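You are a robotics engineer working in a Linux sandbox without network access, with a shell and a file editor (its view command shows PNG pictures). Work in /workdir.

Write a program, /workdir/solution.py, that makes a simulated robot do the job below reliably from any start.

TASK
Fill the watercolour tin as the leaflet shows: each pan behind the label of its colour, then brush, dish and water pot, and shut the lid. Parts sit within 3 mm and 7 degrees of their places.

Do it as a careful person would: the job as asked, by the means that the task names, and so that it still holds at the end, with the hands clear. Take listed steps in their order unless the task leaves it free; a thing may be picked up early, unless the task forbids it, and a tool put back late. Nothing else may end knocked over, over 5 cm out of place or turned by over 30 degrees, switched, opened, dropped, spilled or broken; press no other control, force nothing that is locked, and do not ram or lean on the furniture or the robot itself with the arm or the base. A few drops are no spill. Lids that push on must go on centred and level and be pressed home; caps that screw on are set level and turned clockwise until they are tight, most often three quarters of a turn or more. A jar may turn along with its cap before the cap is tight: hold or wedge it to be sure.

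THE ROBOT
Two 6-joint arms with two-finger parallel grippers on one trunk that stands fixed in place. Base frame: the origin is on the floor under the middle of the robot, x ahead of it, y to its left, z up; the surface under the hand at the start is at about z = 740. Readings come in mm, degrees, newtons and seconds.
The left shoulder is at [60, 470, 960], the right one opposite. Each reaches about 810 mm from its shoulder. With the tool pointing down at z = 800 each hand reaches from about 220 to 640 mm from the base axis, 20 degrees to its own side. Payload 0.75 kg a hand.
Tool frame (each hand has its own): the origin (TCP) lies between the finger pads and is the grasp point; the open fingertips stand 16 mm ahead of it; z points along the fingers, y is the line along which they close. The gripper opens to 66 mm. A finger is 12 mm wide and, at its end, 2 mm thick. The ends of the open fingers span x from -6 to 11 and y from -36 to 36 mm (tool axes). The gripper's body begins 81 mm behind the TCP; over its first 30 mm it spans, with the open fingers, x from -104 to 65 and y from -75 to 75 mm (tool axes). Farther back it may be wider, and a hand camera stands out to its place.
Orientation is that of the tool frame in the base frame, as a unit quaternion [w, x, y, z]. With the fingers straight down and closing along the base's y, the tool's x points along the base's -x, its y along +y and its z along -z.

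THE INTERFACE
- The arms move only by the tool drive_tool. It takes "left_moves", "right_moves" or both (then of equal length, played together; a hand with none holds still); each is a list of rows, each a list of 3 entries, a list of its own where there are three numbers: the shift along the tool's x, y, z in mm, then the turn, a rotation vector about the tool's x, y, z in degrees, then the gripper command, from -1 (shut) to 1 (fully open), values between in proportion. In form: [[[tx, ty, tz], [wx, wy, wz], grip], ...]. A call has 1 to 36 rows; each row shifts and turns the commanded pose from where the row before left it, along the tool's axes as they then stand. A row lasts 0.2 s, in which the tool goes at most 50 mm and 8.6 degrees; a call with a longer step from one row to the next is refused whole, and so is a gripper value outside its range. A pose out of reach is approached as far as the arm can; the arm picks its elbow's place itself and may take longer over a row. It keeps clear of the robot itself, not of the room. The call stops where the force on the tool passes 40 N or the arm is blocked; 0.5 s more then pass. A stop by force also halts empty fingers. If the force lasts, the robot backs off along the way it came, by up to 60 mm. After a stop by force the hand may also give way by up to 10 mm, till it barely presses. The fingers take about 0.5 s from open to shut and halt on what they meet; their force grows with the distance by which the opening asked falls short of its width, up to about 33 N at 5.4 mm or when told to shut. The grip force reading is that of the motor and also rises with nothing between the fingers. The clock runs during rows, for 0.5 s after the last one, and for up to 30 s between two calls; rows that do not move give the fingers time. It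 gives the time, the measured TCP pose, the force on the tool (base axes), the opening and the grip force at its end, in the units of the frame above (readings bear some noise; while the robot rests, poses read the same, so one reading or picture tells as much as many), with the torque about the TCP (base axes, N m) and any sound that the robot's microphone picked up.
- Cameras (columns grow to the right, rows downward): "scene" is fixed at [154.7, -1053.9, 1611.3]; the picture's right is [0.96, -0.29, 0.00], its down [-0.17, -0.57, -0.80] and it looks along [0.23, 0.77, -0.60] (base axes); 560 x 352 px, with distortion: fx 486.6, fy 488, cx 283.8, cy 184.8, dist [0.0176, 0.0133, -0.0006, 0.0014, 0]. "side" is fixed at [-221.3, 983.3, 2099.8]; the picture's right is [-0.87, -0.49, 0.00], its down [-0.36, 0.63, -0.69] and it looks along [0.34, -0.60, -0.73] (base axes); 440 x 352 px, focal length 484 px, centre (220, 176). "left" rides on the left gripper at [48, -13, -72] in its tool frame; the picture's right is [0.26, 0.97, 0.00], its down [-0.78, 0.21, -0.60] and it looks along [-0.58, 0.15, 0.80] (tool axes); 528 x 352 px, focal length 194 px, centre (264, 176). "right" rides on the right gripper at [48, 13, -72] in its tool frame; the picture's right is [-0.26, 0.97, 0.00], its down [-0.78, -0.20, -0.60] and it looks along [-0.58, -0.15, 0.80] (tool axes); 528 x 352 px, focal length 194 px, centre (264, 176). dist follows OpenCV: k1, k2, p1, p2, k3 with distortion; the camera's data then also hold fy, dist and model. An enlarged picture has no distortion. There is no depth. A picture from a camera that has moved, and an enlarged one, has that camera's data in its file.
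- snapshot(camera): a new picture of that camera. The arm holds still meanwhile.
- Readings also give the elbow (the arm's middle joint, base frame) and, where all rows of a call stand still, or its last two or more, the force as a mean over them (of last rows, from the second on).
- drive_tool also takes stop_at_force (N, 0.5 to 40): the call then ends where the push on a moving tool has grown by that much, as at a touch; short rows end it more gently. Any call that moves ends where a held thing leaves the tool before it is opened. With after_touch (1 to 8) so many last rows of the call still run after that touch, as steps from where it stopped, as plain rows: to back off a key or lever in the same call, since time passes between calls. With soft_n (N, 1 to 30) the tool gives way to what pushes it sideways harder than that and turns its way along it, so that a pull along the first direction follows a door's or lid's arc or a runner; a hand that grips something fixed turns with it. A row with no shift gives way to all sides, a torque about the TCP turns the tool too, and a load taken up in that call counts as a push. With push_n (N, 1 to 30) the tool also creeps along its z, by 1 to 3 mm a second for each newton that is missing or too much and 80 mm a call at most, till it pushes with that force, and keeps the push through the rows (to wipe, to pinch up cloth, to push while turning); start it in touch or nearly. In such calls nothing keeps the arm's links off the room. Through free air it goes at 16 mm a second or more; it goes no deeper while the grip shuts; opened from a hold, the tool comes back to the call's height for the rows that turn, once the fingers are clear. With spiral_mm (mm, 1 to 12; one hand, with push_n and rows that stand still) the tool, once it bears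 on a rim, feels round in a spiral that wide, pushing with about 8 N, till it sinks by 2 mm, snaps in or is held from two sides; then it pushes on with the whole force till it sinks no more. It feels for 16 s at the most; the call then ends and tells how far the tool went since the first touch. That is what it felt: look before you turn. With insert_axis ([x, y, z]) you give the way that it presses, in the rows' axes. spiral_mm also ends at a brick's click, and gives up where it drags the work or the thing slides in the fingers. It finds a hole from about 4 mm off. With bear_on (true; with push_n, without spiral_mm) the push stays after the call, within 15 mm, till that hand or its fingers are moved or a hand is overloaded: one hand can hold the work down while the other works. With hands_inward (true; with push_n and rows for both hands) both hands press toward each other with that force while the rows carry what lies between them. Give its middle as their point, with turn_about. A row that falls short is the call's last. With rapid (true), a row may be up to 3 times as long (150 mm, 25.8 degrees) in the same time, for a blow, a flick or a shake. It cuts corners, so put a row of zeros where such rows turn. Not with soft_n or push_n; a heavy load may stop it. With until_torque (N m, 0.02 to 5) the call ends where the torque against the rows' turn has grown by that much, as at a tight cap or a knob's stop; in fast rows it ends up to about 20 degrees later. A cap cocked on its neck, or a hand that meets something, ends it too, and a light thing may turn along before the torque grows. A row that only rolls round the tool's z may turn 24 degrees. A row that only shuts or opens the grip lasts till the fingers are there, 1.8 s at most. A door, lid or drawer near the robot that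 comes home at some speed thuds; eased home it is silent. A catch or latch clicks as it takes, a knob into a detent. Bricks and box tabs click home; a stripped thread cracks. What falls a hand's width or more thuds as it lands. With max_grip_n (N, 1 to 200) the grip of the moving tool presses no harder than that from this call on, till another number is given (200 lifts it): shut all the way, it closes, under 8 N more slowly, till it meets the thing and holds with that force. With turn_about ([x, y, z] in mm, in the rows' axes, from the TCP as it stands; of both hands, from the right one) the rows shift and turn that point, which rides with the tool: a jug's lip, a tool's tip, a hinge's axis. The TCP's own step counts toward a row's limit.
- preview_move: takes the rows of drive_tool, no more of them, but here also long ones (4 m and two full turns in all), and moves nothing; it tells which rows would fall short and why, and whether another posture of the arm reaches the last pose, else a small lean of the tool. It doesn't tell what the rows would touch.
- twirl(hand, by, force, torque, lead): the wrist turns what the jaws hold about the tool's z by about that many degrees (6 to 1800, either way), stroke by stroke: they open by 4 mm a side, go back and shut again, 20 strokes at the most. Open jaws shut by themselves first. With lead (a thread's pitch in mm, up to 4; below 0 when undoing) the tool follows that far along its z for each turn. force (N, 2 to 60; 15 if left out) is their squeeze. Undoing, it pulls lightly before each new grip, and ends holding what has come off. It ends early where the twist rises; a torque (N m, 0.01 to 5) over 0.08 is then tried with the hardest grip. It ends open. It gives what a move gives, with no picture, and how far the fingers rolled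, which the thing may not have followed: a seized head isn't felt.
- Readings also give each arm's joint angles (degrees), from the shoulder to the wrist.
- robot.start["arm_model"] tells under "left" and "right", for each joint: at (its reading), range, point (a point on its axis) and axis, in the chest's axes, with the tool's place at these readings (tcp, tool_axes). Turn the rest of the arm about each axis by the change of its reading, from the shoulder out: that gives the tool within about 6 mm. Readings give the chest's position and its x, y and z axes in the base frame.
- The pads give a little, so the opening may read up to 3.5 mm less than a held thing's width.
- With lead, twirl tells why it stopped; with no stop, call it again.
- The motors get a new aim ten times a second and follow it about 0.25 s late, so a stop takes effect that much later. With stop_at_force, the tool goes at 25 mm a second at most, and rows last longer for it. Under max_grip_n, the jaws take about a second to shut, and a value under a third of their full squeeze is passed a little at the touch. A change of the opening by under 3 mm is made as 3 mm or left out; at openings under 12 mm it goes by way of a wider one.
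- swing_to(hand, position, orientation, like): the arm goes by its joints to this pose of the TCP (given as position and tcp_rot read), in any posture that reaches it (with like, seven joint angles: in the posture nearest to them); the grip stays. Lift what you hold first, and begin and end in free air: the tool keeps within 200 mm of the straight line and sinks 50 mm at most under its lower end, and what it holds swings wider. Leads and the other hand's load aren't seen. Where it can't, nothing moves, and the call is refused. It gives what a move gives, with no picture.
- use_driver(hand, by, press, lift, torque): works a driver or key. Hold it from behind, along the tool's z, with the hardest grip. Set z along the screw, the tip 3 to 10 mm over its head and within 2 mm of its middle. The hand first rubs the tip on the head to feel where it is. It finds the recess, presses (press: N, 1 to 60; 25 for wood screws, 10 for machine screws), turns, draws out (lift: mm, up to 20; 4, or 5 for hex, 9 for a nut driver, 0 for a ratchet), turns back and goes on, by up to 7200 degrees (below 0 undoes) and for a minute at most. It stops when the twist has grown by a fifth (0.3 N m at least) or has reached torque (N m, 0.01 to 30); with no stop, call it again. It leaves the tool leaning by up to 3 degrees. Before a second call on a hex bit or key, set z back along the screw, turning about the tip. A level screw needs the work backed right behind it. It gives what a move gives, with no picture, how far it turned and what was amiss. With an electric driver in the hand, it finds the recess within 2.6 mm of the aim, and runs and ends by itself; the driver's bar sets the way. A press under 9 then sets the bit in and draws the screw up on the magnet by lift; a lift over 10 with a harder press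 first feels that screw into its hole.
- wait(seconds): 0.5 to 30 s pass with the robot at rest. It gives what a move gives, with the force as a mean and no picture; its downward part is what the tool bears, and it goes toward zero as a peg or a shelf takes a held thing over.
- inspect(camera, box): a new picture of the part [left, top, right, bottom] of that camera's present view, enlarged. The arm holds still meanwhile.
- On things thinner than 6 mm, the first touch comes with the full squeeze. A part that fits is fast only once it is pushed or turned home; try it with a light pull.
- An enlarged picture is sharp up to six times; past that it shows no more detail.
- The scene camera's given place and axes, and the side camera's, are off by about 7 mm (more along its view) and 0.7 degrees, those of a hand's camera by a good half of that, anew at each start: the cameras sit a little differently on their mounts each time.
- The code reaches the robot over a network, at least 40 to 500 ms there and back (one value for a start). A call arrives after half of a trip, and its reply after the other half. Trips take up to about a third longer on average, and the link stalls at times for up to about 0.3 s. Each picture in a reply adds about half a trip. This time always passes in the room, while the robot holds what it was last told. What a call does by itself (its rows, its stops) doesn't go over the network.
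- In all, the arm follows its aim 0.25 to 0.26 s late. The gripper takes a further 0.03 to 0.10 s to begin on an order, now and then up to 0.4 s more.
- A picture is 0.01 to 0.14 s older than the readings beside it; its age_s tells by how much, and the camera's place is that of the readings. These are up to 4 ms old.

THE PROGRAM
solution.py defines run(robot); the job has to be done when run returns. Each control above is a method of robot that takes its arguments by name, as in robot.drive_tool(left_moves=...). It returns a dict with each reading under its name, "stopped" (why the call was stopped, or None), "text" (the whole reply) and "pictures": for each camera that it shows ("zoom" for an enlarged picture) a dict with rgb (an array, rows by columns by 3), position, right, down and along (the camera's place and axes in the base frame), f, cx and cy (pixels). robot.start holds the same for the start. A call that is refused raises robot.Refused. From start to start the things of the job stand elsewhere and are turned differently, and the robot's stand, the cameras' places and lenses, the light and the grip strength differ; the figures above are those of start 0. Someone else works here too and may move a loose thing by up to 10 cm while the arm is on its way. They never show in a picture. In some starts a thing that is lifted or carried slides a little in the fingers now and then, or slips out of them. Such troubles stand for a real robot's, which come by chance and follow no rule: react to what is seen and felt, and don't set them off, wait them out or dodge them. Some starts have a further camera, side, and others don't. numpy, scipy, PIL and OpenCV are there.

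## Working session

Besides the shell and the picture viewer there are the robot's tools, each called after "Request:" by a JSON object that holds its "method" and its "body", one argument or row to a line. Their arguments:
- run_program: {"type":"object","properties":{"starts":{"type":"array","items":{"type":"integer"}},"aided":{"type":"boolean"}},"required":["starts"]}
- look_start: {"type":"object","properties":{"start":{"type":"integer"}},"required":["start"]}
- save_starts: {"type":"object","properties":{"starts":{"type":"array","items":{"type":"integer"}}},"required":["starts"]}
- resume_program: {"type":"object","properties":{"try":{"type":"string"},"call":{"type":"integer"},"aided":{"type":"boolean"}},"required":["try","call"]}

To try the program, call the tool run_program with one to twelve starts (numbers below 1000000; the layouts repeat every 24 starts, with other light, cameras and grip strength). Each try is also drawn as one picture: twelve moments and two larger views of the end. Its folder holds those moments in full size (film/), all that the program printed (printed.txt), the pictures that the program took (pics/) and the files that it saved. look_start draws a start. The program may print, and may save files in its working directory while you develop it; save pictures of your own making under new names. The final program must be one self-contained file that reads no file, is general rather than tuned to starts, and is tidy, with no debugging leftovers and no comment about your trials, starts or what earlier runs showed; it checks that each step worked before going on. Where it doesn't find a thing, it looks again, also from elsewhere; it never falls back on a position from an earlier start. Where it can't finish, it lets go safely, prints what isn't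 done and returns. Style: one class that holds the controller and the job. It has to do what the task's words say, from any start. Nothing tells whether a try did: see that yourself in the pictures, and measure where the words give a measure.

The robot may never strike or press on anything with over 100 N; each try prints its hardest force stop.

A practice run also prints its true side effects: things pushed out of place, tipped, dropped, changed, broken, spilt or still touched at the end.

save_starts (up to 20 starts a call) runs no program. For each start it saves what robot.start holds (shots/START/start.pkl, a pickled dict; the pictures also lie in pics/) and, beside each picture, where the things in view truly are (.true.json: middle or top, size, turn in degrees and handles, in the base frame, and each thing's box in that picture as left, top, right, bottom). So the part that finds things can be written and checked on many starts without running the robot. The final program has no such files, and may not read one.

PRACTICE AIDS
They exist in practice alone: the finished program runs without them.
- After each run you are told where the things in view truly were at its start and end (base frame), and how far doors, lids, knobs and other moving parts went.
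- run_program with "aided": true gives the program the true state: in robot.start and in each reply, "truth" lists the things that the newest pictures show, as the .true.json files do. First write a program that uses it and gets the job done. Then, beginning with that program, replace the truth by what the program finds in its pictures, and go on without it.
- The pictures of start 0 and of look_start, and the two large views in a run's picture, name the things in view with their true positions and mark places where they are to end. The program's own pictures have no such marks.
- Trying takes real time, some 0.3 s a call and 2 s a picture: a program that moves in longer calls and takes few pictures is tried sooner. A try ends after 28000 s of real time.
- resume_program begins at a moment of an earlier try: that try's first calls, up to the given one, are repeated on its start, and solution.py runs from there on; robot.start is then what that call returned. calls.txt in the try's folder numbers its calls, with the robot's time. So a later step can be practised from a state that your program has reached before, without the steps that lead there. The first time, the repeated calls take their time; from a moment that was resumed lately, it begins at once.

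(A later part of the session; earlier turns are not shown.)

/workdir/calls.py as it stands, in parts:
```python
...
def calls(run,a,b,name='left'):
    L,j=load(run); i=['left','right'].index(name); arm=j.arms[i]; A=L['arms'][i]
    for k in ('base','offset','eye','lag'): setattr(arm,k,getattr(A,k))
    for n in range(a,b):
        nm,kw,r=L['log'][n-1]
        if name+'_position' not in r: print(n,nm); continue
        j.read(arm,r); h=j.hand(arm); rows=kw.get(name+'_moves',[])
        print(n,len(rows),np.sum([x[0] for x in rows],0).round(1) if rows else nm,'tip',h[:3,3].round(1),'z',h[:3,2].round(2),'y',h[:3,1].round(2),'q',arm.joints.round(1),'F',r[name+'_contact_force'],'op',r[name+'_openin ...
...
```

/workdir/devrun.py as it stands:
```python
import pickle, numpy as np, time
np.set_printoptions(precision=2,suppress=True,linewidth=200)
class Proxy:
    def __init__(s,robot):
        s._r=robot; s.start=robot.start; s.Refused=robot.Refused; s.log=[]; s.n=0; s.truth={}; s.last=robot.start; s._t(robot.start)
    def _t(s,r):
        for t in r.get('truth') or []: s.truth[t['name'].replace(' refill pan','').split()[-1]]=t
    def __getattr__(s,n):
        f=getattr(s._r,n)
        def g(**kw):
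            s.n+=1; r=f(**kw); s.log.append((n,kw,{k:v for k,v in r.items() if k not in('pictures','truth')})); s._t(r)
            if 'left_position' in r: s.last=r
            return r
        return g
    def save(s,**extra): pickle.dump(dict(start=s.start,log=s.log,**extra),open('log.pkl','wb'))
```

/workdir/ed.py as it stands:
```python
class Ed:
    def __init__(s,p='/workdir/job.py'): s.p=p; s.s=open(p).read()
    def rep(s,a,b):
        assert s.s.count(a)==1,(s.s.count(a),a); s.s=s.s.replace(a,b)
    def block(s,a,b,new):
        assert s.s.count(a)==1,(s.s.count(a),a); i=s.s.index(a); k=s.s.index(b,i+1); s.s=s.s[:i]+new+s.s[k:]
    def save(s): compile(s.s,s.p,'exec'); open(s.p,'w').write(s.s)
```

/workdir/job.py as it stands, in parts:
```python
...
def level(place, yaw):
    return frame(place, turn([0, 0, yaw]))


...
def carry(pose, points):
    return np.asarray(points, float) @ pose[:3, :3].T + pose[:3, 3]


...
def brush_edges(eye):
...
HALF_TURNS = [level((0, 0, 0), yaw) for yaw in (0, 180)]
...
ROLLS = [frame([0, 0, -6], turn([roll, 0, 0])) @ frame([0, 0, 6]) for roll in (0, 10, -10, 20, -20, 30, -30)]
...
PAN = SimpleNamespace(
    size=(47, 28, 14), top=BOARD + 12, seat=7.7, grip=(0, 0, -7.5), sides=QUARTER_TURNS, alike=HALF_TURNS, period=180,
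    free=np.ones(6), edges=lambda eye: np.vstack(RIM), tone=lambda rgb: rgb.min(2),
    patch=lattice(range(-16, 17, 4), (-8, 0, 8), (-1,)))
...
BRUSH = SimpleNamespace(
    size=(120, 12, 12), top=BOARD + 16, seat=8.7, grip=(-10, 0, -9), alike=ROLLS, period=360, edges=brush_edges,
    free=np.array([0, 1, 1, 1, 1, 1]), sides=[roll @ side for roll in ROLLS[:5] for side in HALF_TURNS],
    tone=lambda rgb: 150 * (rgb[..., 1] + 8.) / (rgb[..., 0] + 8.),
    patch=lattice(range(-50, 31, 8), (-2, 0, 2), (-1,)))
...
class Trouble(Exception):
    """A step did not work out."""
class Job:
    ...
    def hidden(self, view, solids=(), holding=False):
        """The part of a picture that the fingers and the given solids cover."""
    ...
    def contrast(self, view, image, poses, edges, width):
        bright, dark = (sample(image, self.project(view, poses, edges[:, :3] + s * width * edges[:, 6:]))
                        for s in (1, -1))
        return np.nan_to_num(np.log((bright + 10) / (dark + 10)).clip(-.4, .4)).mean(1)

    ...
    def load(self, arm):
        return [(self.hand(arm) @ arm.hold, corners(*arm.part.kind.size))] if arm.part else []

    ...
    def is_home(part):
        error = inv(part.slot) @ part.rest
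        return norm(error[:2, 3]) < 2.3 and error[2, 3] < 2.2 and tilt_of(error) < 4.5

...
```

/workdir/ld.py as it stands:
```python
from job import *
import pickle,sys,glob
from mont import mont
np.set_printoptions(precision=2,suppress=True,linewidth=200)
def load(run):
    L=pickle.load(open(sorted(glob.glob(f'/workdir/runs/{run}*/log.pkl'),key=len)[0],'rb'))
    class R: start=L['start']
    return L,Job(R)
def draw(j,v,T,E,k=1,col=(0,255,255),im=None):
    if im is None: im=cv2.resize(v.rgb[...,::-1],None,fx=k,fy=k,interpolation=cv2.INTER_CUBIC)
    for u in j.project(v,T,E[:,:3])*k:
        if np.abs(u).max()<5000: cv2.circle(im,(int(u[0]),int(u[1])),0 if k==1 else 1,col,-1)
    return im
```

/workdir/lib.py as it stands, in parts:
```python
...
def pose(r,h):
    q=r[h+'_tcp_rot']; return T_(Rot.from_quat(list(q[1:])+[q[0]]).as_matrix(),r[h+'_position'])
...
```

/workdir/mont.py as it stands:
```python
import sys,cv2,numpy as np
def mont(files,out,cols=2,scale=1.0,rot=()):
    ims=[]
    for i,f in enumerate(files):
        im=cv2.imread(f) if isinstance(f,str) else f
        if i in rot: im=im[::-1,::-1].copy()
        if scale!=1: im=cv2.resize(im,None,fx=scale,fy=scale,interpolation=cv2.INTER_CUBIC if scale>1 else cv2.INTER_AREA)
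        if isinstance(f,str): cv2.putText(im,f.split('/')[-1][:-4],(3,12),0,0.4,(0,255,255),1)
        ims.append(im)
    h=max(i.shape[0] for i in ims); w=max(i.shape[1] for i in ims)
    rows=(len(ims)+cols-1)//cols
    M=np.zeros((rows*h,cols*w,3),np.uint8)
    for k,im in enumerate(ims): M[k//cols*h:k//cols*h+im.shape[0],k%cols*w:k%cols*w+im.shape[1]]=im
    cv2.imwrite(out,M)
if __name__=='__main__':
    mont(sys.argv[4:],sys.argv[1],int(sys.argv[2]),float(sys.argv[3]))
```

View /workdir/pics/m.png

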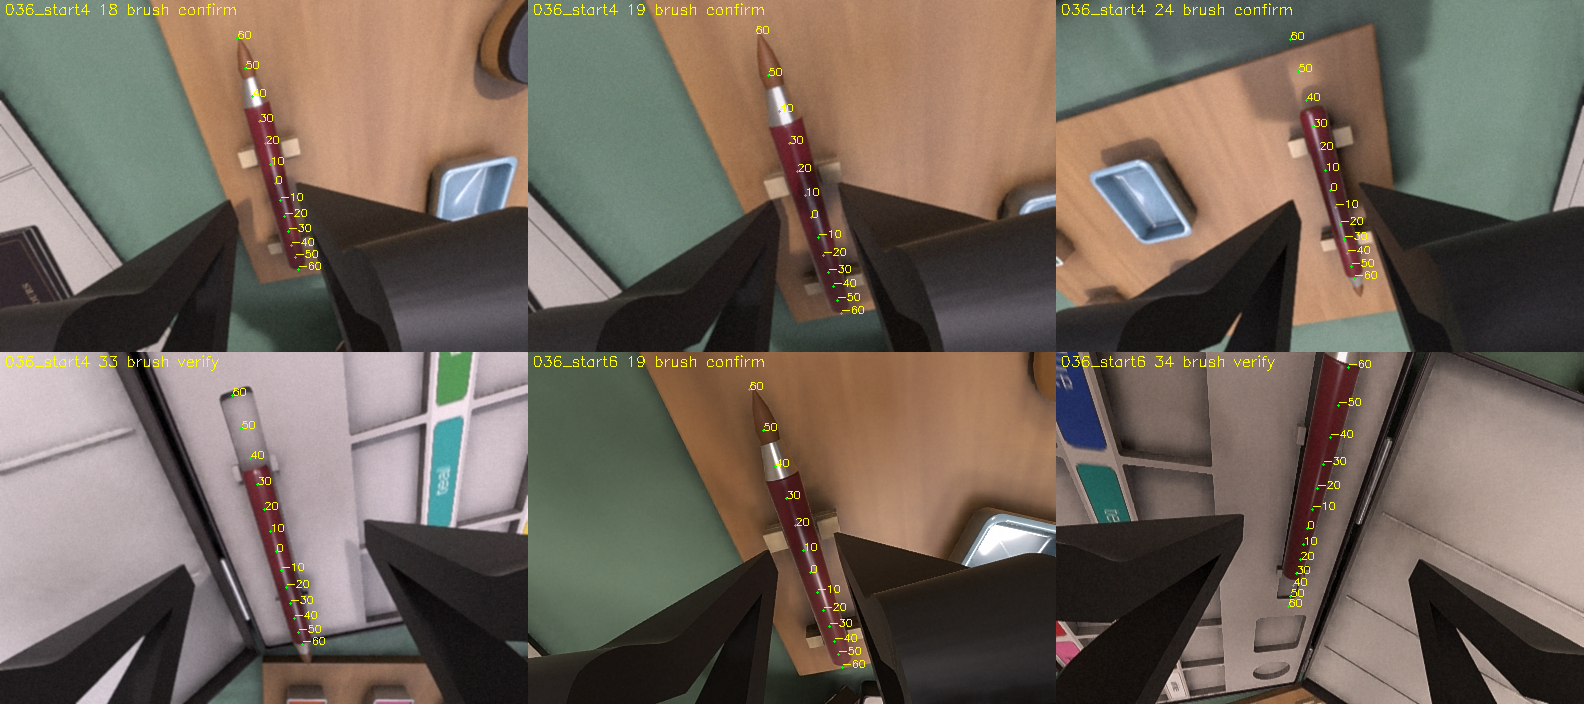

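```bash
cd /workdir && python3 - <<'E'
from ed import Ed
e=Ed()
e.rep("((35.85, 5.4, 1, 14), (46.4, 3.2, -1, 14), (-60.5, 4.4, -1, 24))","((-60.5, 4.4, -1, 20), (35.85, 5.4, 1, 14), (46.4, 3.2, -1, 30))")
e.rep("grip=(-10, 0, -9)","grip=(-4, 0, -9)")
e.rep("""    free=np.array([0, 1, 1, 1, 1, 1]), sides=[roll @ side for roll in ROLLS[:5] for side in HALF_TURNS],
    tone=lambda rgb: 150 * (rgb[..., 1] + 8.) / (rgb[..., 0] + 8.),
""","""    sides=[roll @ level([-7, 0, 0], yaw) for roll in ROLLS[:5] for yaw in (0, 180)],
    free=np.array([0, 1, 1, 1, 1, 1]), tone=lambda rgb: 150 * (rgb[..., 1] + 8.) / (rgb[..., 0] + 8.),
""")
e.rep("PARTS = (","REVERSED = level([-24.6, 0, 0], 180)\nPARTS = (")
e.rep("    def paint_match(self",'''    def bristles(self, view, pose):
        """How clearly the step from ferrule to bristles shows, which alone tells the ends of the brush apart."""
        edges = brush_edges(carry(inv(pose), view.camera[:3, 3]))[-30:]
        return self.contrast(view, np.where(self.hidden(view), np.nan, self.tone(view, BRUSH)), pose[None], edges, 3)[0]

    def paint_match(self''')
e.rep("""        if colour is not None and kind is PAN:""","""        if kind is BRUSH and self.bristles(view, pose @ REVERSED) > max(self.bristles(view, pose), 0) + .12:
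            part.pose = pose @ REVERSED
            raise Trouble('it lies the other way round')
        if colour is not None and kind is PAN:""")
e.rep("part.seated = self.is_home(part)","part.seated = self.is_home(part) and (part.kind is not BRUSH or self.bristles(view, part.pose) > .1)")
e.save()
E
awk 'length>120' job.py; python3 - <<'E'
from ld import *
out=[]
for f in sorted(glob.glob('runs/03[356]*/log.pkl')):
    L,j=load(f[5:-8])
    for i,v in enumerate(L['views']):
        c=[x for x in v.calls if x[:2]==('part','BRUSH') and x[4] is None and x[-1][1]>.7]
        if c:
            p=c[0][-1][0]; t=v.truth['brush']['centre']
            out.append((round(float(j.bristles(v,p)),2),round(float(j.bristles(v,p@REVERSED)),2),round(norm(p[:2,3]-t[:2])),f[5:-8],i,v.calls[0][0]))
out.sort(); print(len(out)); print(*out[:32],sep='\n'); print(sorted([o for o in out if o[0]>.12],key=lambda o:o[0]-o[1])[:6])
E
```

```text
201
(-0.11, 0.0, 7, '035_start5', 28, 'part')
(-0.01, 0.17, 30, '036_start4', 42, 'part')
(-0.01, 0.21, 28, '036_start4', 48, 'tin')
(-0.01, 0.21, 32, '036_start6', 26, 'part')
(-0.01, 0.23, 21, '035_start4', 55, 'part')
(-0.01, 0.24, 21, '036_start6', 22, 'part')
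(-0.01, 0.27, 21, '036_start6', 21, 'part')
(0.0, -0.08, 4, '033_start13', 149, 'part')
(0.0, 0.0, 4, '033_start5', 203, 'part')
(0.0, 0.0, 4, '036_start5', 33, 'part')
(0.0, 0.0, 5, '033_start5', 191, 'part')
(0.0, 0.0, 5, '033_start5', 192, 'part')
(0.0, 0.0, 5, '033_start5', 215, 'part')
(0.0, 0.0, 5, '033_start5', 216, 'part')
(0.0, 0.0, 5, '035_start5', 51, 'part')
(0.0, 0.0, 5, '035_start6', 37, 'part')
(0.0, 0.0, 5, '036_start5', 24, 'part')
(0.0, 0.0, 6, '033_start5', 128, 'part')
(0.0, 0.0, 6, '035_start16', 36, 'part')
(0.0, 0.0, 6, '035_start16', 45, 'part')
(0.0, 0.0, 6, '035_start6', 33, 'part')
(-0.0, 0.0, 7, '035_start5', 31, 'part')
(0.0, 0.0, 7, '036_start16', 33, 'part')
(0.0, 0.0, 8, '035_start5', 57, 'part')
(0.0, 0.0, 8, '035_start5', 58, 'part')
(0.0, 0.0, 28, '036_start4', 36, 'part')
(-0.0, 0.0, 30, '036_start4', 40, 'part')
(-0.0, 0.0, 30, '036_start6', 38, 'tin')
(0.0, 0.0, 31, '036_start6', 36, 'part')
(-0.0, 0.0, 32, '036_start6', 27, 'part')
(0.0, 0.0, 32, '036_start6', 28, 'part')
(0.0, 0.0, 39, '033_start5', 136, 'part')
[(0.33, 0.36, 6, '035_start4', 42, 'part'), (0.31, 0.32, 6, '035_start4', 41, 'part'), (0.31, 0.17, 5, '035_start4', 37, 'part'), (0.14, 0.0, 6, '035_start5', 42, 'part'), (0.18, 0.0, 7, '035_start5', 30, 'part'), (0.2, 0.0, 6, '033_start5', 129, 'part')]
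```

```bash
cd /workdir && wc -l job.py && cat solution.py && cat dev/stub.py && cat devbase.py && ls runs | tail -5
```

```text
1267 job.py
import sys; sys.path.insert(0,'/workdir')
from devbase import *
def exp(j,P):
    for a in j.arms: j.anchor(a)
    j.persist('prep',j.prepare,lambda:j.ready,3)
    b=j.parts[10]
    for k in range(3):
        if k==1: continue
        if k==2:
            b.seated=False; b.last=None
            j.persist('aside',lambda:(j.fetch(b),j.deliver(j.arm,aside=True)),lambda:False,1)
        j.persist('brush',lambda:j.install(b),lambda:b.seated,4)
        j.say('SIDE VIEW')
        arm=j.arm; v=j.look_from_above(arm,carry(j.tin,b.slot[:3,3]),165,yaw_of(j.tin)+90,1.5,0)
        if v:
            t=j.see_tin(v,.6,1.5,4,1.2,[(j.tin@b.slot,corners(120,12,10))])
            if t is not None:
                p=j.see_part(v,BRUSH,.58,1,(0,t@b.slot,[4,4,2,2,2,2.5]))
                if p is not None: j.say(' SIDE',rel(t@b.slot,p))
def run(robot): main(robot,exp)
import sys; sys.path.insert(0,'/workdir')
from devbase import *
def run(robot): main(robot)
from job import *
from devrun import *
import traceback,sys,time,copy,glob
def rel(A,B): D=inv(A)@B; return f'{D[:3,3].round(1)} {turn_of(D).round(1)}'
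def tr(P,n):
    if n not in P.truth or 'tin' not in P.truth: return ''
    t=P.truth[n]; tin=P.truth['tin']; T=level(tin['centre'][:2]+[0],tin['yaw'])
    return f"TRUE {t['centre']} tilt {t['tilt']} off {(carry(inv(T),t['centre'])[:2]-SLOTS[n]).round(1)} dyaw {(t['yaw']-tin['yaw']+45)%90-45} tin {tin['centre'][:2]} {tin['yaw']}"
class Dev(Job):
    def __init__(s,robot):
        s.moves=[]; s.views=[]; s.tag=''; s.f=open('trace.txt','w'); super().__init__(robot)
    def say(s,*a): print(f'[{s.robot.n} v{len(s.views)-1} {s.robot.last.get("clock",0):.0f}s]',*a,file=s.f,flush=True)
    steps=None
    def ease(s,arm,g,*a,**k):
        q=arm.joints.copy(); e=super().ease(arm,g,*a,**k); s.moves.append((arm.name,q,arm.joints.copy(),g,e,arm.lag.copy(),sys._getframe(1).f_code.co_name))
        f=s.robot.last[arm.name+'_contact_force']; t=s.robot.last['text']; snd=' '.join(l for l in t.split('\n') if 'click' in l or 'thud' in l or 'sound' in l)
        if s.steps is not None: s.steps.append(f'({e[0]:.1f} {e[1]:.1f} {e[2]:.1f}|{f[2]:.0f}{snd})')
        else: s.say('  ease',sys._getframe(1).f_code.co_name,f'z{g[2,3]:.1f}',e.round(1),f,snd)
        return e
    def look(s,arm,*a,**k):
        v=super().look(arm,*a,**k); v.arm=arm.name; v.truth=dict(s.robot.truth); v.tag=s.tag+' '+sys._getframe(1+(sys._getframe(1).f_code.co_name=='look_at')).f_code.co_name; v.call=s.robot.n; v.fits=[]; v.calls=[]; s.views.append(v); return v
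    def fit(s,view,image,guess,start,edges,*a):
        r=super().fit(view,image,guess,start,edges,*a); s.lastfit=r
        if hasattr(view,'fits'): view.fits.append((r[0],edges))
        return r
    def search(s,*a): r=super().search(*a); s.lastscore=r[1]; return r
    def match(s,view,kind,guess,spread,pivot=None,*a):
        r=super().match(view,kind,guess,spread,pivot,*a); p,h,sh=s.lastfit
        view.calls.append(('part',[n for n,x in KINDS.items() if x is kind][0],guess,spread,pivot,r))
        s.say('  part',sys._getframe(2).f_code.co_name,h,round(sh,2),round(float(s.lastscore),2),rel(guess,r[0]),f'z{r[0][2,3]:.1f}'); return r
    def lower(s,arm,g,c,l):
        s.steps=[]; h=super().lower(arm,g,c,l); s.say('  lower',round(h,1),'last',round(l,1),' '.join(s.steps)); s.steps=None; return h
    def see_tin(s,view,*a,**k):
        g=s.tin; r=super().see_tin(view,*a,**k); p,h,sh=s.lastfit
        view.calls.append(('tin',[(x.seated,x.rest) for x in s.parts],g,a,k,r))
        s.say('  tin',sys._getframe(1).f_code.co_name,'OK' if r is not None else 'FAIL',h,round(sh,2),round(float(s.lastscore),2),rel(g,r) if r is not None else '',f'z{p[2,3]:.1f} tilt{tilt_of(p):.1f}'); return r
    def calibrate_eye(s,arm): r=super().calibrate_eye(arm); s.say('eye',arm.name,r[0],r[1][:3,3].round(1)); return r
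    def calibrate(s,arm): s.tag='cal'; super().calibrate(arm); s.say('offsets',arm.offset.round(1),arm.white); s.tag='scan'
    def scan(s,*a):
        super().scan(*a); s.say('scan',' '.join(f'{p.name}:{p.pose[0,3]:.0f},{p.pose[1,3]:.0f},{yaw_of(p.pose):.0f}/{colour_misfit(p.colour,p.paint):.0f}' for p in s.parts if p.pose is not None and not p.seated))
    def plan(s,part,spots):
        t=time.time(); r=super().plan(part,spots); s.say(' plan',len(spots),round(r[0],1),r[1] and (r[1].name,round(tilt_of(r[2])),round(yaw_of(r[2]))),r[3],f'{time.time()-t:.1f}s'); return r
    def install(s,part): s.tag=part.name; s.say('INSTALL',part.name); s.checkpoint(); super().install(part)
    def raise_lid(s): s.tag='lid'; s.say('RAISE'); super().raise_lid()
    def press_lid(s): s.tag='lid'; s.say('PRESS'); super().press_lid(); s.say('PRESSED',s.pressed)
    def close_lid(s): s.tag='lid'; s.say('CLOSE'); s.checkpoint(); super().close_lid()
    def review(s): s.tag='review'; s.say('REVIEW'); s.checkpoint(); super().review()
    def prepare(s): super().prepare(); s.say('BASE',[rel(np.eye(4),inv(s.tin)@a.base@s.tin) for a in s.arms])
    def see_face(s,view):
        t=time.time(); r=super().see_face(view); s.say('  face',r is not None,s.lastfit[1:],f'{time.time()-t:.1f}s'); return r
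    def survey_tin(s,arm):
        r=super().survey_tin(arm); T=s.robot.truth
        s.say('SURVEY',arm.name,s.tin[:3,3].round(1),round(yaw_of(s.tin),1),'lid',round(s.lid_angle,1),'TRUE',*((T['tin']['centre'],T['tin']['yaw'],T.get('lid',{}).get('now')) if 'tin' in T else ())); return r
    points=None
    def checkpoint(s):
        if s.points is None: s.points={}
        strip=lambda o,*k:{a:copy.deepcopy(b) for a,b in vars(o).items() if a not in k}
        s.points[s.robot.n]=dict(parts=[strip(p,'kind') for p in s.parts],arms=[dict(strip(a,'part'),part=a.part and a.part.name) for a in s.arms],arm=s.arm.name,
            job={k:getattr(s,k) for k in ('tin','surveyed','mat','lid_angle','shut','ready','full','pressed')})
    def restore(s,c):
        for p,d in zip(s.parts,c['parts']): vars(p).update(d)
        for a,d in zip(s.arms,c['arms']): vars(a).update(d); a.part=a.part and [p for p in s.parts if p.name==a.part][0]
        vars(s).update(c['job']); s.arm=[a for a in s.arms if a.name==c['arm']][0]
    def is_home(s,part):
        r=Job.is_home(part); s.say(' HOME' if r else ' NOT HOME',part.name,rel(part.slot,part.rest),tr(s.robot,part.name)); return r
    def let_go(s,arm):
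        n=s.robot.n; z=s.hand(arm)[2,3]; h=inv(s.tin@arm.part.slot)@s.hand(arm)@arm.hold; t=tilt_of(s.hand(arm)); super().let_go(arm); s.say('  LETGO calls',s.robot.n-n,'rose',round(s.hand(arm)[2,3]-z,1),'at',h[:3,3].round(1),f'tilt {t:.0f}')
    def back_off(s): s.say('TROUBLE',sys.exc_info()[1],s.arm.opening); super().back_off()
KINDS=dict(PAN=PAN,DISH=DISH,POT=POT,BRUSH=BRUSH,PALE_PAN=PALE_PAN)
def main(robot,exp=lambda j,P:j.run(),cls=Dev,resume=None):
    P=Proxy(robot); t=time.time()
    if resume:
        P.old=pickle.load(open(f'/workdir/runs/{resume[0]}/log.pkl','rb')); P.start=P.old['start']; P.n=resume[1]
    j=cls(P)
    if resume and resume[1] in (P.old.get('points') or {}): j.restore(P.old['points'][resume[1]])
    try: exp(j,P)
    except Exception: traceback.print_exc(file=sys.stdout)
    for a in j.arms: a.part=None
    P.save(moves=j.moves,views=j.views,arms=j.arms,points=j.points)
    print(f'real {time.time()-t:.0f}s cpu {time.process_time():.0f}s')
_print=print
def quiet():
    import job; seen={}
    def p(*a):
        k=' '.join(map(str,a)); seen[k]=seen.get(k,0)+1
        if seen[k]<=2: _print(k)
    job.print=p
quiet()
035_start6
036_start16
036_start4
036_start5
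036_start6
```

```bash
cd /workdir && sed -n 1,450p job.py
```

```text
"""Fills the watercolour tin with its ten pans, brush, dish and water pot, and shuts the lid.

Poses are 4 x 4 matrices in mm and degrees. A hand's frame lies between its fingertips, a part's in the middle
of its top, and the tin's in the middle of its insert, with x along the rows and y toward the hinge.
An edge model is an array of rows: a point, the edge's direction there, and the direction to its brighter side.
"""
from itertools import product
from types import SimpleNamespace

import cv2
import numpy as np
from numpy.linalg import inv, norm
from scipy.optimize import least_squares, linear_sum_assignment
from scipy.spatial.transform import Rotation


def turn(vector):
    return Rotation.from_rotvec(np.radians(vector)).as_matrix()


def turn_of(matrix):
    return np.degrees(Rotation.from_matrix(matrix[:3, :3]).as_rotvec())


def frame(place=(0, 0, 0), rotation=None):
    pose = np.eye(4)
    pose[:3, 3] = place
    if rotation is not None:
        pose[:3, :3] = rotation
    return pose


def frames(vectors):
    """Poses from rows of three turns and three shifts."""
    poses = np.tile(np.eye(4), (len(vectors), 1, 1))
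    poses[:, :3, :3], poses[:, :3, 3] = turn(vectors[:, :3]), vectors[:, 3:]
    return poses


def level(place, yaw):
    return frame(place, turn([0, 0, yaw]))


def yaw_of(pose):
    return np.degrees(np.arctan2(pose[1, 0], pose[0, 0]))


def tilt_of(pose):
    return np.degrees(np.arccos(min(abs(pose[2, 2]), 1)))


def raised(pose, height):
    return frame([0, 0, height]) @ pose


def carry(pose, points):
    return np.asarray(points, float) @ pose[:3, :3].T + pose[:3, 3]


def carry_edges(pose, edges):
    return np.hstack([carry(pose, edges[:, :3]), edges[:, 3:6] @ pose[:3, :3].T, edges[:, 6:] @ pose[:3, :3].T])


def gap(a, b):
    return norm(a[:3, 3] - b[:3, 3]), norm(turn_of(inv(a) @ b))


def blend(a, b, share):
    return frame(a[:3, 3] + share * (b[:3, 3] - a[:3, 3]), a[:3, :3] @ turn(share * turn_of(inv(a) @ b)))


def between(a, b, step, angle=8.):
    count = int(max(np.array(gap(a, b)) / [step, angle])) + 1
    return [blend(a, b, (k + 1) / count) for k in range(count)]


def pointing_down(yaw, lean=0, roll=0):
    """A hand's rotation; it leans toward the side of its camera and rolls toward a finger."""
    return turn([0, 0, yaw]) @ turn([roll, 0, 0]) @ np.diag([-1., 1, -1]) @ turn([0, -lean, 0])


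def lattice(xs, ys, zs):
    return np.array(list(product(xs, ys, zs)), float)


def corners(length, width, height):
    return lattice((-length / 2, length / 2), (-width / 2, width / 2), (0, -height))


def distance_to_box(points, pose, size):
    beyond = np.abs(carry(inv(pose), points) + [0, 0, size[2] / 2]) - np.array(size) / 2
    return (norm(beyond.clip(0), axis=1) + beyond.max(1).clip(None, 0)).min()


def line(a, b, bright, count, margin=.1):
    a, b = np.array(a, float), np.array(b, float)
    points = a + np.linspace(margin, 1 - margin, count)[:, None] * (b - a)
    return np.hstack([points, np.tile(np.r_[(b - a) / norm(b - a), bright], (count, 1))])


def rectangle(x, y, length, width, out, counts=(10, 6), margin=.12):
    a, b = length / 2, width / 2
    return np.vstack([edge for s in (-1, 1) for edge in (
        line([x - a, y + s * b, 0], [x + a, y + s * b, 0], [0, s * out, 0], counts[0], margin),
        line([x + s * a, y - b, 0], [x + s * a, y + b, 0], [s * out, 0, 0], counts[1], 1.4 * margin))])


def circle(x, y, radius, count=36):
    a = np.arange(count) * 2 * np.pi / count
    c, s, zero = np.cos(a), np.sin(a), 0 * a
    return np.c_[x + radius * c, y + radius * s, zero, -s, c, zero, c, s, zero]


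def wall_edges(eye):
    edges = rectangle(0, 0, 258.6, 154.6, -1, (50, 40), .03)
    slant = ((eye - edges[:, :3]) * edges[:, 6:]).sum(1) / eye[2]
    edges[slant < 0, 2] = 3.7
    return edges[slant < 1]


def pot_edges(eye):
    edges = circle(0, 0, 16, 96)
    edges[edges[:, 6:8] @ eye[:2] > 16, 2] = -5
    return edges


def brush_edges(eye):
    around = np.arctan2(eye[1], eye[2] + 6)
    edges = []
    for s in (-1, 1):
        out = np.array([0, s * np.cos(around), -s * np.sin(around)])
        edges.append(line(5.53 * out + [-60, 0, -6], 5.53 * out + [36, 0, -6], out, 40, .04))
    for x, radius, bright, count in ((-60.5, 4.4, -1, 20), (35.85, 5.4, 1, 14), (46.4, 3.2, -1, 30)):
        a = around + np.linspace(-.9, .9, count)
        c, s, zero = np.cos(a), np.sin(a), 0 * a
        edges.append(np.c_[zero + x, radius * s, radius * c - 6, zero, c, -s, zero + bright, zero, zero])
    return np.vstack(edges)


def face_edges(eye):
    """The balloons on the lid and its outline, in the frame of its hinge, without the front with the catch."""
    edges = [carry_edges(frame([x, y, FACE]), circle(0, 0, 14, 16) * [1, 1.15, 1, 1, 1, 1, -1, -1, 1])
             for x, y in BALLOONS]
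    for height, out in ((FACE, 1), (2, -1)):
        ring = carry_edges(frame([0, -79.5, height]), rectangle(0, 0, 260.4, 156.6, 1, (30, 30), .05))
        sight, ring[:, 8] = eye - ring[:, :3], out
        outline = ((sight * ring[:, 6:])[:, :2].sum(1) > 0) != (sight[:, 2] * out > 0)
        edges.append(ring[outline & (ring[:, 7] >= 0)])
    return np.vstack(edges)


def sample(image, pixels):
    flat = (pixels.reshape(-1, 2) - .5).astype('f4')
    padded = np.concatenate([flat, np.zeros((4096 - len(flat) % 4096, 2), 'f4')]).reshape(-1, 4096, 2)
    values = cv2.remap(image, padded, None, cv2.INTER_LINEAR, borderValue=(np.nan,) * 4)
    return values.reshape((-1,) + image.shape[2:])[:len(flat)].reshape(pixels.shape[:-1] + image.shape[2:])


def chroma(rgb):
    log = np.log(np.asarray(rgb, 'f4') + 15)
    return np.stack([log[..., 0] - log[..., 1], log[..., 2] - (log[..., 0] + log[..., 1]) / 2], -1)


def colour_misfit(seen, paint):
    """How badly a paint explains a seen colour, allowing for shade and for bluish glare."""
    light, glare = np.meshgrid(np.geomspace(.2, 3, 40), np.linspace(0, 1, 50) ** 2.5)
    shown = 255 * (light[..., None] * (np.array(paint) / 255) ** 2.2 + glare[..., None] * [.88, 1, 1.13]) ** (1 / 2.2)
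    return (norm(shown - seen, axis=2) + 18 * glare + 8 * np.abs(np.log(light))).min()


TABLE, BOARD, INSERT, TRAVEL, OVER_LID = 740., 749., 750.3, 790., 940.
REACH = 585.
TIPS = frame([3.9, 0, 14.4])
JOINTS = [0, 1, 3, 4, 5, 6]
FINGER = np.array([[x, y, -z] for z, y, back, front in (
    (0, 0, -5, 5), (0, 2, -5, 5), (7, 5, -7, 6), (14, 8, -10, 8), (25, 13, -15, 10), (45, 23, -24, 14))
    for x in (back, 0, front)], float)
FINGER_BLOCKS = (((5, 0, 0), (-5, 0, 0), (5, 2, 0), (14, 23, -45), (14, 0, -45), (-24, 3, -50), (-24, 30, -50)),
                 [*lattice((-120, 6), (10, 58), (-52, -70)), (6, 18, -40), (6, 56, -40)])
BODY = np.vstack([lattice((-32, 0, 32), range(-75, 76, 15), (-95, -125)),
                  lattice(range(-104, -32, 15), range(-40, 41, 20), (-95, -125)),
                  lattice((35, 50, 65), range(-30, 31, 15), (-80, -110))])

COLOURS = dict(blue=(31, 62, 152), teal=(16, 130, 126), green=(52, 130, 46), brown=(82, 49, 28), white=(190, 192, 192),
               yellow=(178, 152, 10), orange=(184, 81, 14), red=(148, 29, 33), pink=(177, 88, 126),
               purple=(89, 47, 131))
WELLS = {name: ((i % 5 - 2) * 50.9, (-1.8, -46.8)[i // 5]) for i, name in enumerate(COLOURS)}
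SLOTS = dict(WELLS, brush=(-60.1, 51.8), dish=(42.1, 51.8), pot=(99.2, 51.8))
TIN_EDGES = np.vstack([rectangle(x, y, 48.2, 29.2, 1) for x, y in WELLS.values()]
                      + [rectangle(x, y - 22.57, 45.7, 10.87, 1, (10, 2), .2)
                         for name, (x, y) in WELLS.items() if name != 'white']
                      + [rectangle(*SLOTS['brush'], 122.6, 12.9, 1, (20, 3), .15),
                         rectangle(*SLOTS['dish'], 45.2, 35.3, 1, margin=.2), circle(*SLOTS['pot'], 16.5)])
TIN_PAINT = np.array(
    [[x + dx, y - 22.57 + dy, 0, *COLOURS[name]] for name, (x, y) in WELLS.items()
     for dx in (-19, -14, 14, 19) for dy in (-3, 3)]
    + [[x + dx, y + dy, 0, 200, 200, 200] for x, y in WELLS.values()
       for dx, dy in ((-14, -15.5), (14, -15.5), (25.4, -22.5), (25.4, 0))]
    + [[x, y, 0, 200, 200, 200] for x in range(-120, 121, 20) for y in (20, 30, 72)], float)
TIN_WALLS = ([(frame([0, y, 3.7]), (264, 3, 14)) for y in (-78, 78)]
             + [(frame([x, 0, 3.7]), (3, 159, 14)) for x in (-130.5, 130.5)])
HINGE, FACE = (0, 79, 3.7), 16
LID_OPEN, LID_RAISED, LID_SIZE = 135, 66, (264, 166, 17.5)
BALLOONS = {(-73.4, -48.2): (200, 62, 72), (-36.7, -56): (230, 115, 65), (0, -48.2): (215, 185, 50),
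            (36.7, -56): (50, 145, 150), (73.4, -48.2): (215, 105, 155)}
LID_PAINT = np.array(
    [[x + dx, y + dy, FACE, *paint] for (x, y), paint in BALLOONS.items() for dx in (-5, 5) for dy in (-7, 7)]
    + [[x, y, FACE, 75, 65, 72] for x in range(-110, 111, 44) for y in (-135, -100, -17)])
FORKS = ((105, 60, 8), (80, 60, 8), (105, 48, 8), (105, 60, -10), (105, 48, -10), (80, 60, 20), (60, 60, 20),
         (60, 60, 28), (105, 40, -20))
RIM = rectangle(0, 0, 47.35, 28.2, -1, (20, 12)), rectangle(0, 0, 44.9, 25.75, 1, (20, 12))
HALF_TURNS = [level((0, 0, 0), yaw) for yaw in (0, 180)]
QUARTER_TURNS = [level((0, 0, 0), yaw) for yaw in (0, 180, 90, 270)]
ALL_TURNS = [level((0, 0, 0), yaw) for yaw in range(0, 360, 30)]
ROLLS = [frame([0, 0, -6], turn([roll, 0, 0])) @ frame([0, 0, 6]) for roll in (0, 10, -10, 20, -20, 30, -30)]

# top: usual height when loose; seat: height of the top over the insert when home; grip: where the fingertips go;
# sides: the ways it can be taken; alike: the turns that leave it looking the same; patch: where its colour shows.
PAN = SimpleNamespace(
    size=(47, 28, 14), top=BOARD + 12, seat=7.7, grip=(0, 0, -7.5), sides=QUARTER_TURNS, alike=HALF_TURNS, period=180,
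    free=np.ones(6), edges=lambda eye: np.vstack(RIM), tone=lambda rgb: rgb.min(2),
    patch=lattice(range(-16, 17, 4), (-8, 0, 8), (-1,)))
PALE_PAN = SimpleNamespace(**dict(vars(PAN), edges=lambda eye: RIM[0]))
DISH = SimpleNamespace(
    size=(44, 34.4, 15), top=BOARD + 13, seat=7, grip=(0, 0, -7.5), sides=QUARTER_TURNS, alike=HALF_TURNS,
    period=180, free=np.ones(6), edges=lambda eye: rectangle(0, 0, 44.3, 34.5, -1, (28, 20), .15),
    tone=lambda rgb: (rgb @ [-.7, 0, 1] + 60).clip(0), patch=lattice(range(-18, 19, 4), (-13, 0, 13), (0,)))
POT = SimpleNamespace(
    size=(32, 32, 19), top=BOARD + 17, seat=12.2, grip=(0, 0, -8), sides=ALL_TURNS, alike=ALL_TURNS, period=1,
    free=np.array([1, 1, 0, 1, 1, 1]), edges=pot_edges, tone=lambda rgb: rgb.max(2),
    patch=lattice(range(-9, 10, 3), (-9, 0, 9), (0,)))
BRUSH = SimpleNamespace(
    size=(120, 12, 12), top=BOARD + 16, seat=8.7, grip=(-4, 0, -9), alike=ROLLS, period=360, edges=brush_edges,
    sides=[roll @ level([-7, 0, 0], yaw) for roll in ROLLS[:5] for yaw in (0, 180)],
    free=np.array([0, 1, 1, 1, 1, 1]), tone=lambda rgb: 150 * (rgb[..., 1] + 8.) / (rgb[..., 0] + 8.),
    patch=lattice(range(-50, 31, 8), (-2, 0, 2), (-1,)))
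REVERSED = level([-24.6, 0, 0], 180)
PARTS = ([(name, PAN, paint) for name, paint in COLOURS.items()]
         + [('brush', BRUSH, (100, 42, 48)), ('dish', DISH, (76, 105, 125)), ('pot', POT, (62, 66, 70))])


class Trouble(Exception):
    """A step did not work out."""


class Job:
    def __init__(self, robot):
        self.robot = robot
        self.random = np.random.default_rng(0)
        self.arms = [self.make_arm(name, side) for name, side in (('left', 1), ('right', -1))]
        self.arm = self.arms[1]
        self.tin = level([450, -30, INSERT], -90)
        self.surveyed = self.mat = None
        self.lid_angle = LID_OPEN
        self.ready = self.full = self.pressed = self.shut = False
        self.parts = [SimpleNamespace(name=name, kind=kind, paint=paint, slot=frame([*SLOTS[name], kind.seat]),
                                      pose=None, colour=None, last=None, rest=None, misses=[], seated=False, relays=0,
                                      tries=0)
                      for name, kind, paint in PARTS]

    # Kinematics

    def make_arm(self, name, side):
        start = self.robot.start
        model, chest = start['arm_model'][name], np.array(start['chest position'])
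        axes = np.array(model['axis'])[JOINTS]
        arm = SimpleNamespace(
            name=name, side=side, axes=axes / norm(axes, axis=1)[:, None],
            points=np.array(model['point'])[JOINTS] + chest, zero=np.array(model['at'])[JOINTS],
            limits=np.array(model['range'])[JOINTS],
            home=frame(model['tcp'] + chest, Rotation.from_matrix(np.array(model['tool_axes']).T).as_matrix()),
            base=np.eye(4), offset=np.zeros(6), white=np.full(3, 200.), grip=1., part=None, hold=None, parked=False,
            lag=np.array([[.1, 1., .85, .12, .2, .2], [-.1, -.3, -.15, -.12, -.2, -.2]]))
        self.read(arm, start)
        picture = start['pictures'][name]
        axes = Rotation.from_matrix(np.c_[picture['right'], picture['down'], picture['along']]).as_matrix()
        arm.eye = inv(arm.tool @ TIPS) @ frame(picture['position'], axes)
        return arm

    @staticmethod
    def forward(arm, joints):
        pose, columns = np.eye(4), []
        for axis, point, spin in zip(arm.axes, arm.points, turn(arm.axes * (joints - arm.zero)[:, None])):
            columns.append((pose[:3, :3] @ axis, carry(pose, point)))
            pose = pose @ frame(point - spin @ point, spin)
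        pose = pose @ arm.home
        axes, points = np.array(columns).transpose(1, 0, 2)
        return pose, np.vstack([np.radians(np.cross(axes, pose[:3, 3] - points)).T, axes.T])

    def inverse(self, arm, tool, joints):
        for _ in range(40):
            pose, jacobian = self.forward(arm, joints)
            error = np.r_[tool[:3, 3] - pose[:3, 3], turn_of(tool @ inv(pose))]
            if norm(error) < .003:
                return joints
            step = np.linalg.solve(jacobian.T @ jacobian + 1e-3 * np.eye(6), jacobian.T @ error)
            joints = joints + step * min(1, 20 / np.abs(step).max())
        raise Trouble('a pose is out of reach')

    def hand(self, arm, joints=None):
        """Where the fingertips truly are at these joint readings."""
        return arm.base @ self.forward(arm, (arm.joints if joints is None else joints) + arm.offset)[0] @ TIPS

    def joints_for(self, arm, hand, near=None):
        if near is None:
            towards = hand[:3, 3] - arm.points[1]
            waist = -arm.side * np.degrees(np.arctan2(towards[1], towards[0]))
            near = np.array([waist, 25, 70, 0, 75, (arm.side * yaw_of(hand) + waist) % 360 - 180])
        return self.inverse(arm, inv(arm.base) @ hand @ inv(TIPS), near + arm.offset) - arm.offset

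    @staticmethod
    def wrist(arm, hand):
        """From the shoulder to the wrist."""
        return carry(hand, [0, 0, -200] - TIPS[:3, 3]) - carry(arm.base, arm.points[1])

    def reaches(self, arm, hand, limit=REACH, margin=10):
        if not 260 < norm(self.wrist(arm, hand)) < limit:
            return False
        try:
            joints = self.joints_for(arm, hand)
        except Trouble:
            return False
        return joints[4] > 12 and min((joints - arm.limits[:, 0]).min(), (arm.limits[:, 1] - joints).min()) > margin

    def within_reach(self, arm, hand):
        wrist = self.wrist(arm, hand)
        share = np.sqrt(max((REACH + 8) ** 2 - wrist[2] ** 2, 0)) / norm(wrist[:2])
        return frame([*(wrist[:2] * min(share - 1, 0)), 0]) @ hand

    # Moving

    def read(self, arm, reply):
        arm.tool = frame(reply[arm.name + '_position'],
                         Rotation.from_quat(np.roll(reply[arm.name + '_tcp_rot'], -1)).as_matrix())
        arm.joints = self.inverse(arm, arm.tool, np.array(reply[arm.name + '_joint angles'])[JOINTS])
        arm.opening = reply[arm.name + '_opening']

    def anchor(self, arm):
        """Sets the commanded pose, which is not reported, to a known one."""
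        quaternion = np.roll(Rotation.from_matrix(arm.tool[:3, :3]).as_quat(), 1)
        arm.command = arm.tool
        try:
            self.read(arm, self.robot.swing_to(hand=arm.name, position=arm.tool[:3, 3].tolist(),
                                               orientation=quaternion.tolist(),
                                               like=np.insert(arm.joints, 2, 0).tolist()))
        except self.robot.Refused:
            self.read(arm, self.robot.wait(seconds=.5))

    def drive(self, arm, commands, rest=0):
        rows = []
        for command in commands:
            for pose in between(arm.command, command, 49, 8.5):
                step = inv(arm.command) @ pose
                rows.append([step[:3, 3].round(1).tolist(), turn_of(step).round(2).tolist(), arm.grip])
                arm.command = arm.command @ frame(rows[-1][0], turn(rows[-1][1]))
        rows += [[[0, 0, 0], [0, 0, 0], arm.grip]] * rest
        for first in range(0, len(rows), 36):
            reply = self.robot.drive_tool(**{arm.name + '_moves': rows[first:first + 36]})
            self.read(arm, reply)
            if reply['stopped']:
                raise Trouble('the %s arm was stopped: %s' % (arm.name, reply['stopped']))

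    def aim(self, arm, joints, way):
        """The command that brings the joints there against sag and friction, moving each the given way."""
        wrist = self.wrist(arm, self.hand(arm, joints))
        backward, forward = arm.lag + np.outer([.0029, .0013], [0, norm(wrist[:2]), 0, 0, 0, 0])
        return self.forward(arm, joints - (backward + forward) / 2 - way * (forward - backward) / 2)[0]

    def move(self, arm, *goals, step=35.):
        pose, joints, commands = self.hand(arm), arm.joints, []
        for goal in goals:
            for pose in between(pose, goal, step):
                wanted = self.joints_for(arm, pose, joints)
                way, joints = np.clip((wanted - joints) / .2, -1, 1), wanted
                commands.append(self.aim(arm, joints, way))
        self.drive(arm, commands + [commands[-1], self.aim(arm, joints, 0)])
        if gap(self.hand(arm), pose)[0] > 25:
            raise Trouble('the %s arm did not arrive' % arm.name)

    def ease(self, arm, goal, learn=.3, brief=False):
        """A short, exact move that ends slowly, or a brief one that keeps up its push. Returns its miss."""
        joints = self.joints_for(arm, goal, arm.joints)
        way = np.clip((joints - arm.joints) / .04, -1, 1)
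        start, end = arm.command, self.aim(arm, joints, way)
        count = 7 + int(gap(start, end)[0] / 15)
        shares = 1 - (1 - np.arange(1, count + 2).clip(0, count) / count) ** 2.5
        self.drive(arm, between(start, end, 6) if brief else
                   [blend(start, end, share) for share in shares] + [self.aim(arm, joints, 0)])
        moved = np.flatnonzero(np.abs(way) == 1)
        arm.lag[(way[moved] > 0).astype(int), moved] += learn * (arm.joints - joints)[moved].clip(-.6, .6)
        return (self.hand(arm) - goal)[:3, 3]

    def lower(self, arm, goal, clear, last):
        """Steers the hand down to a last height over a pose, or till it meets something, which it cannot above clear.
        Returns the height left."""
        aim = height = (self.hand(arm) - goal)[2, 3]
        while height > last + .8 and height - aim < 4:
            aim = min(aim, height) - min(height - last, 2.5)
            height = aim + self.ease(arm, raised(goal, aim), .35 * (aim > clear), brief=True)[2]
        if height < last - 1.5:
            self.ease(arm, raised(goal, last))
        self.drive(arm, [self.aim(arm, arm.joints, 0)])
        return height

    def set_opening(self, arm, opening, rest=3):
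        arm.grip = float(np.clip(opening / 33 - 1, -1, 1))
        self.drive(arm, [], rest)

    def hinge(self, angle):
        return self.tin @ frame(HINGE, turn([-angle, 0, 0]))

    def lid(self, angle):
        """The middle of the lid's outer face."""
        return self.hinge(angle) @ frame([0, -LID_SIZE[1] / 2, LID_SIZE[2]])

    @staticmethod
    def hull(hand, opening):
        finger = FINGER + [0, opening / 2, 0]
        return carry(hand, np.vstack([finger, finger * [1, -1, 1], BODY]))

    def travel(self, arm, goal):
        """Goes to a pose as low as the open lid allows, so that a part that slips has not far to fall."""
        self.engage(arm)
        start = self.hand(arm)
        spin = self.hand(arm, (arm.joints + self.joints_for(arm, goal)) / 2)[:3, :3]
        routes = []
        for height, detour in ((0, 0), (0, 60), (50, 0), (50, 60), (110, 0), (150, 60)):
            first, last = (raised(pose, max(TRAVEL + height - pose[2, 3], 0)) for pose in (start, goal))
            middle = frame((first + last)[:3, 3] / 2 - detour * self.tin[:3, 1], spin)
            route = [self.within_reach(arm, pose) for pose in (first, middle, last)] + [goal]
            room = min(self.room_by_lid(arm, pose) for a, b in zip(route[:2], route[1:]) for pose in between(a, b, 15))
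            routes.append((min(room, 25, self.room_by_lid(arm, goal) - 1), -len(routes), route))
        self.move(arm, *max(routes)[2])

    def room_by_lid(self, arm, hand):
        points = self.hull(hand, arm.opening)
        if arm.part:
            points = np.vstack([points, carry(hand @ arm.hold, corners(*arm.part.kind.size))])
        return distance_to_box(points, self.lid(self.lid_angle), LID_SIZE)

    def engage(self, arm):
        for other in self.arms:
            if other is not arm and not other.parked:
                self.park(other)
        self.arm, arm.parked = arm, False

    def park(self, arm):
        self.arm = arm
        start, goal = self.hand(arm), frame([330, 450 * arm.side, 960], pointing_down(0))
        first = self.within_reach(arm, raised(start, max(900 - start[2, 3], 0)))
```

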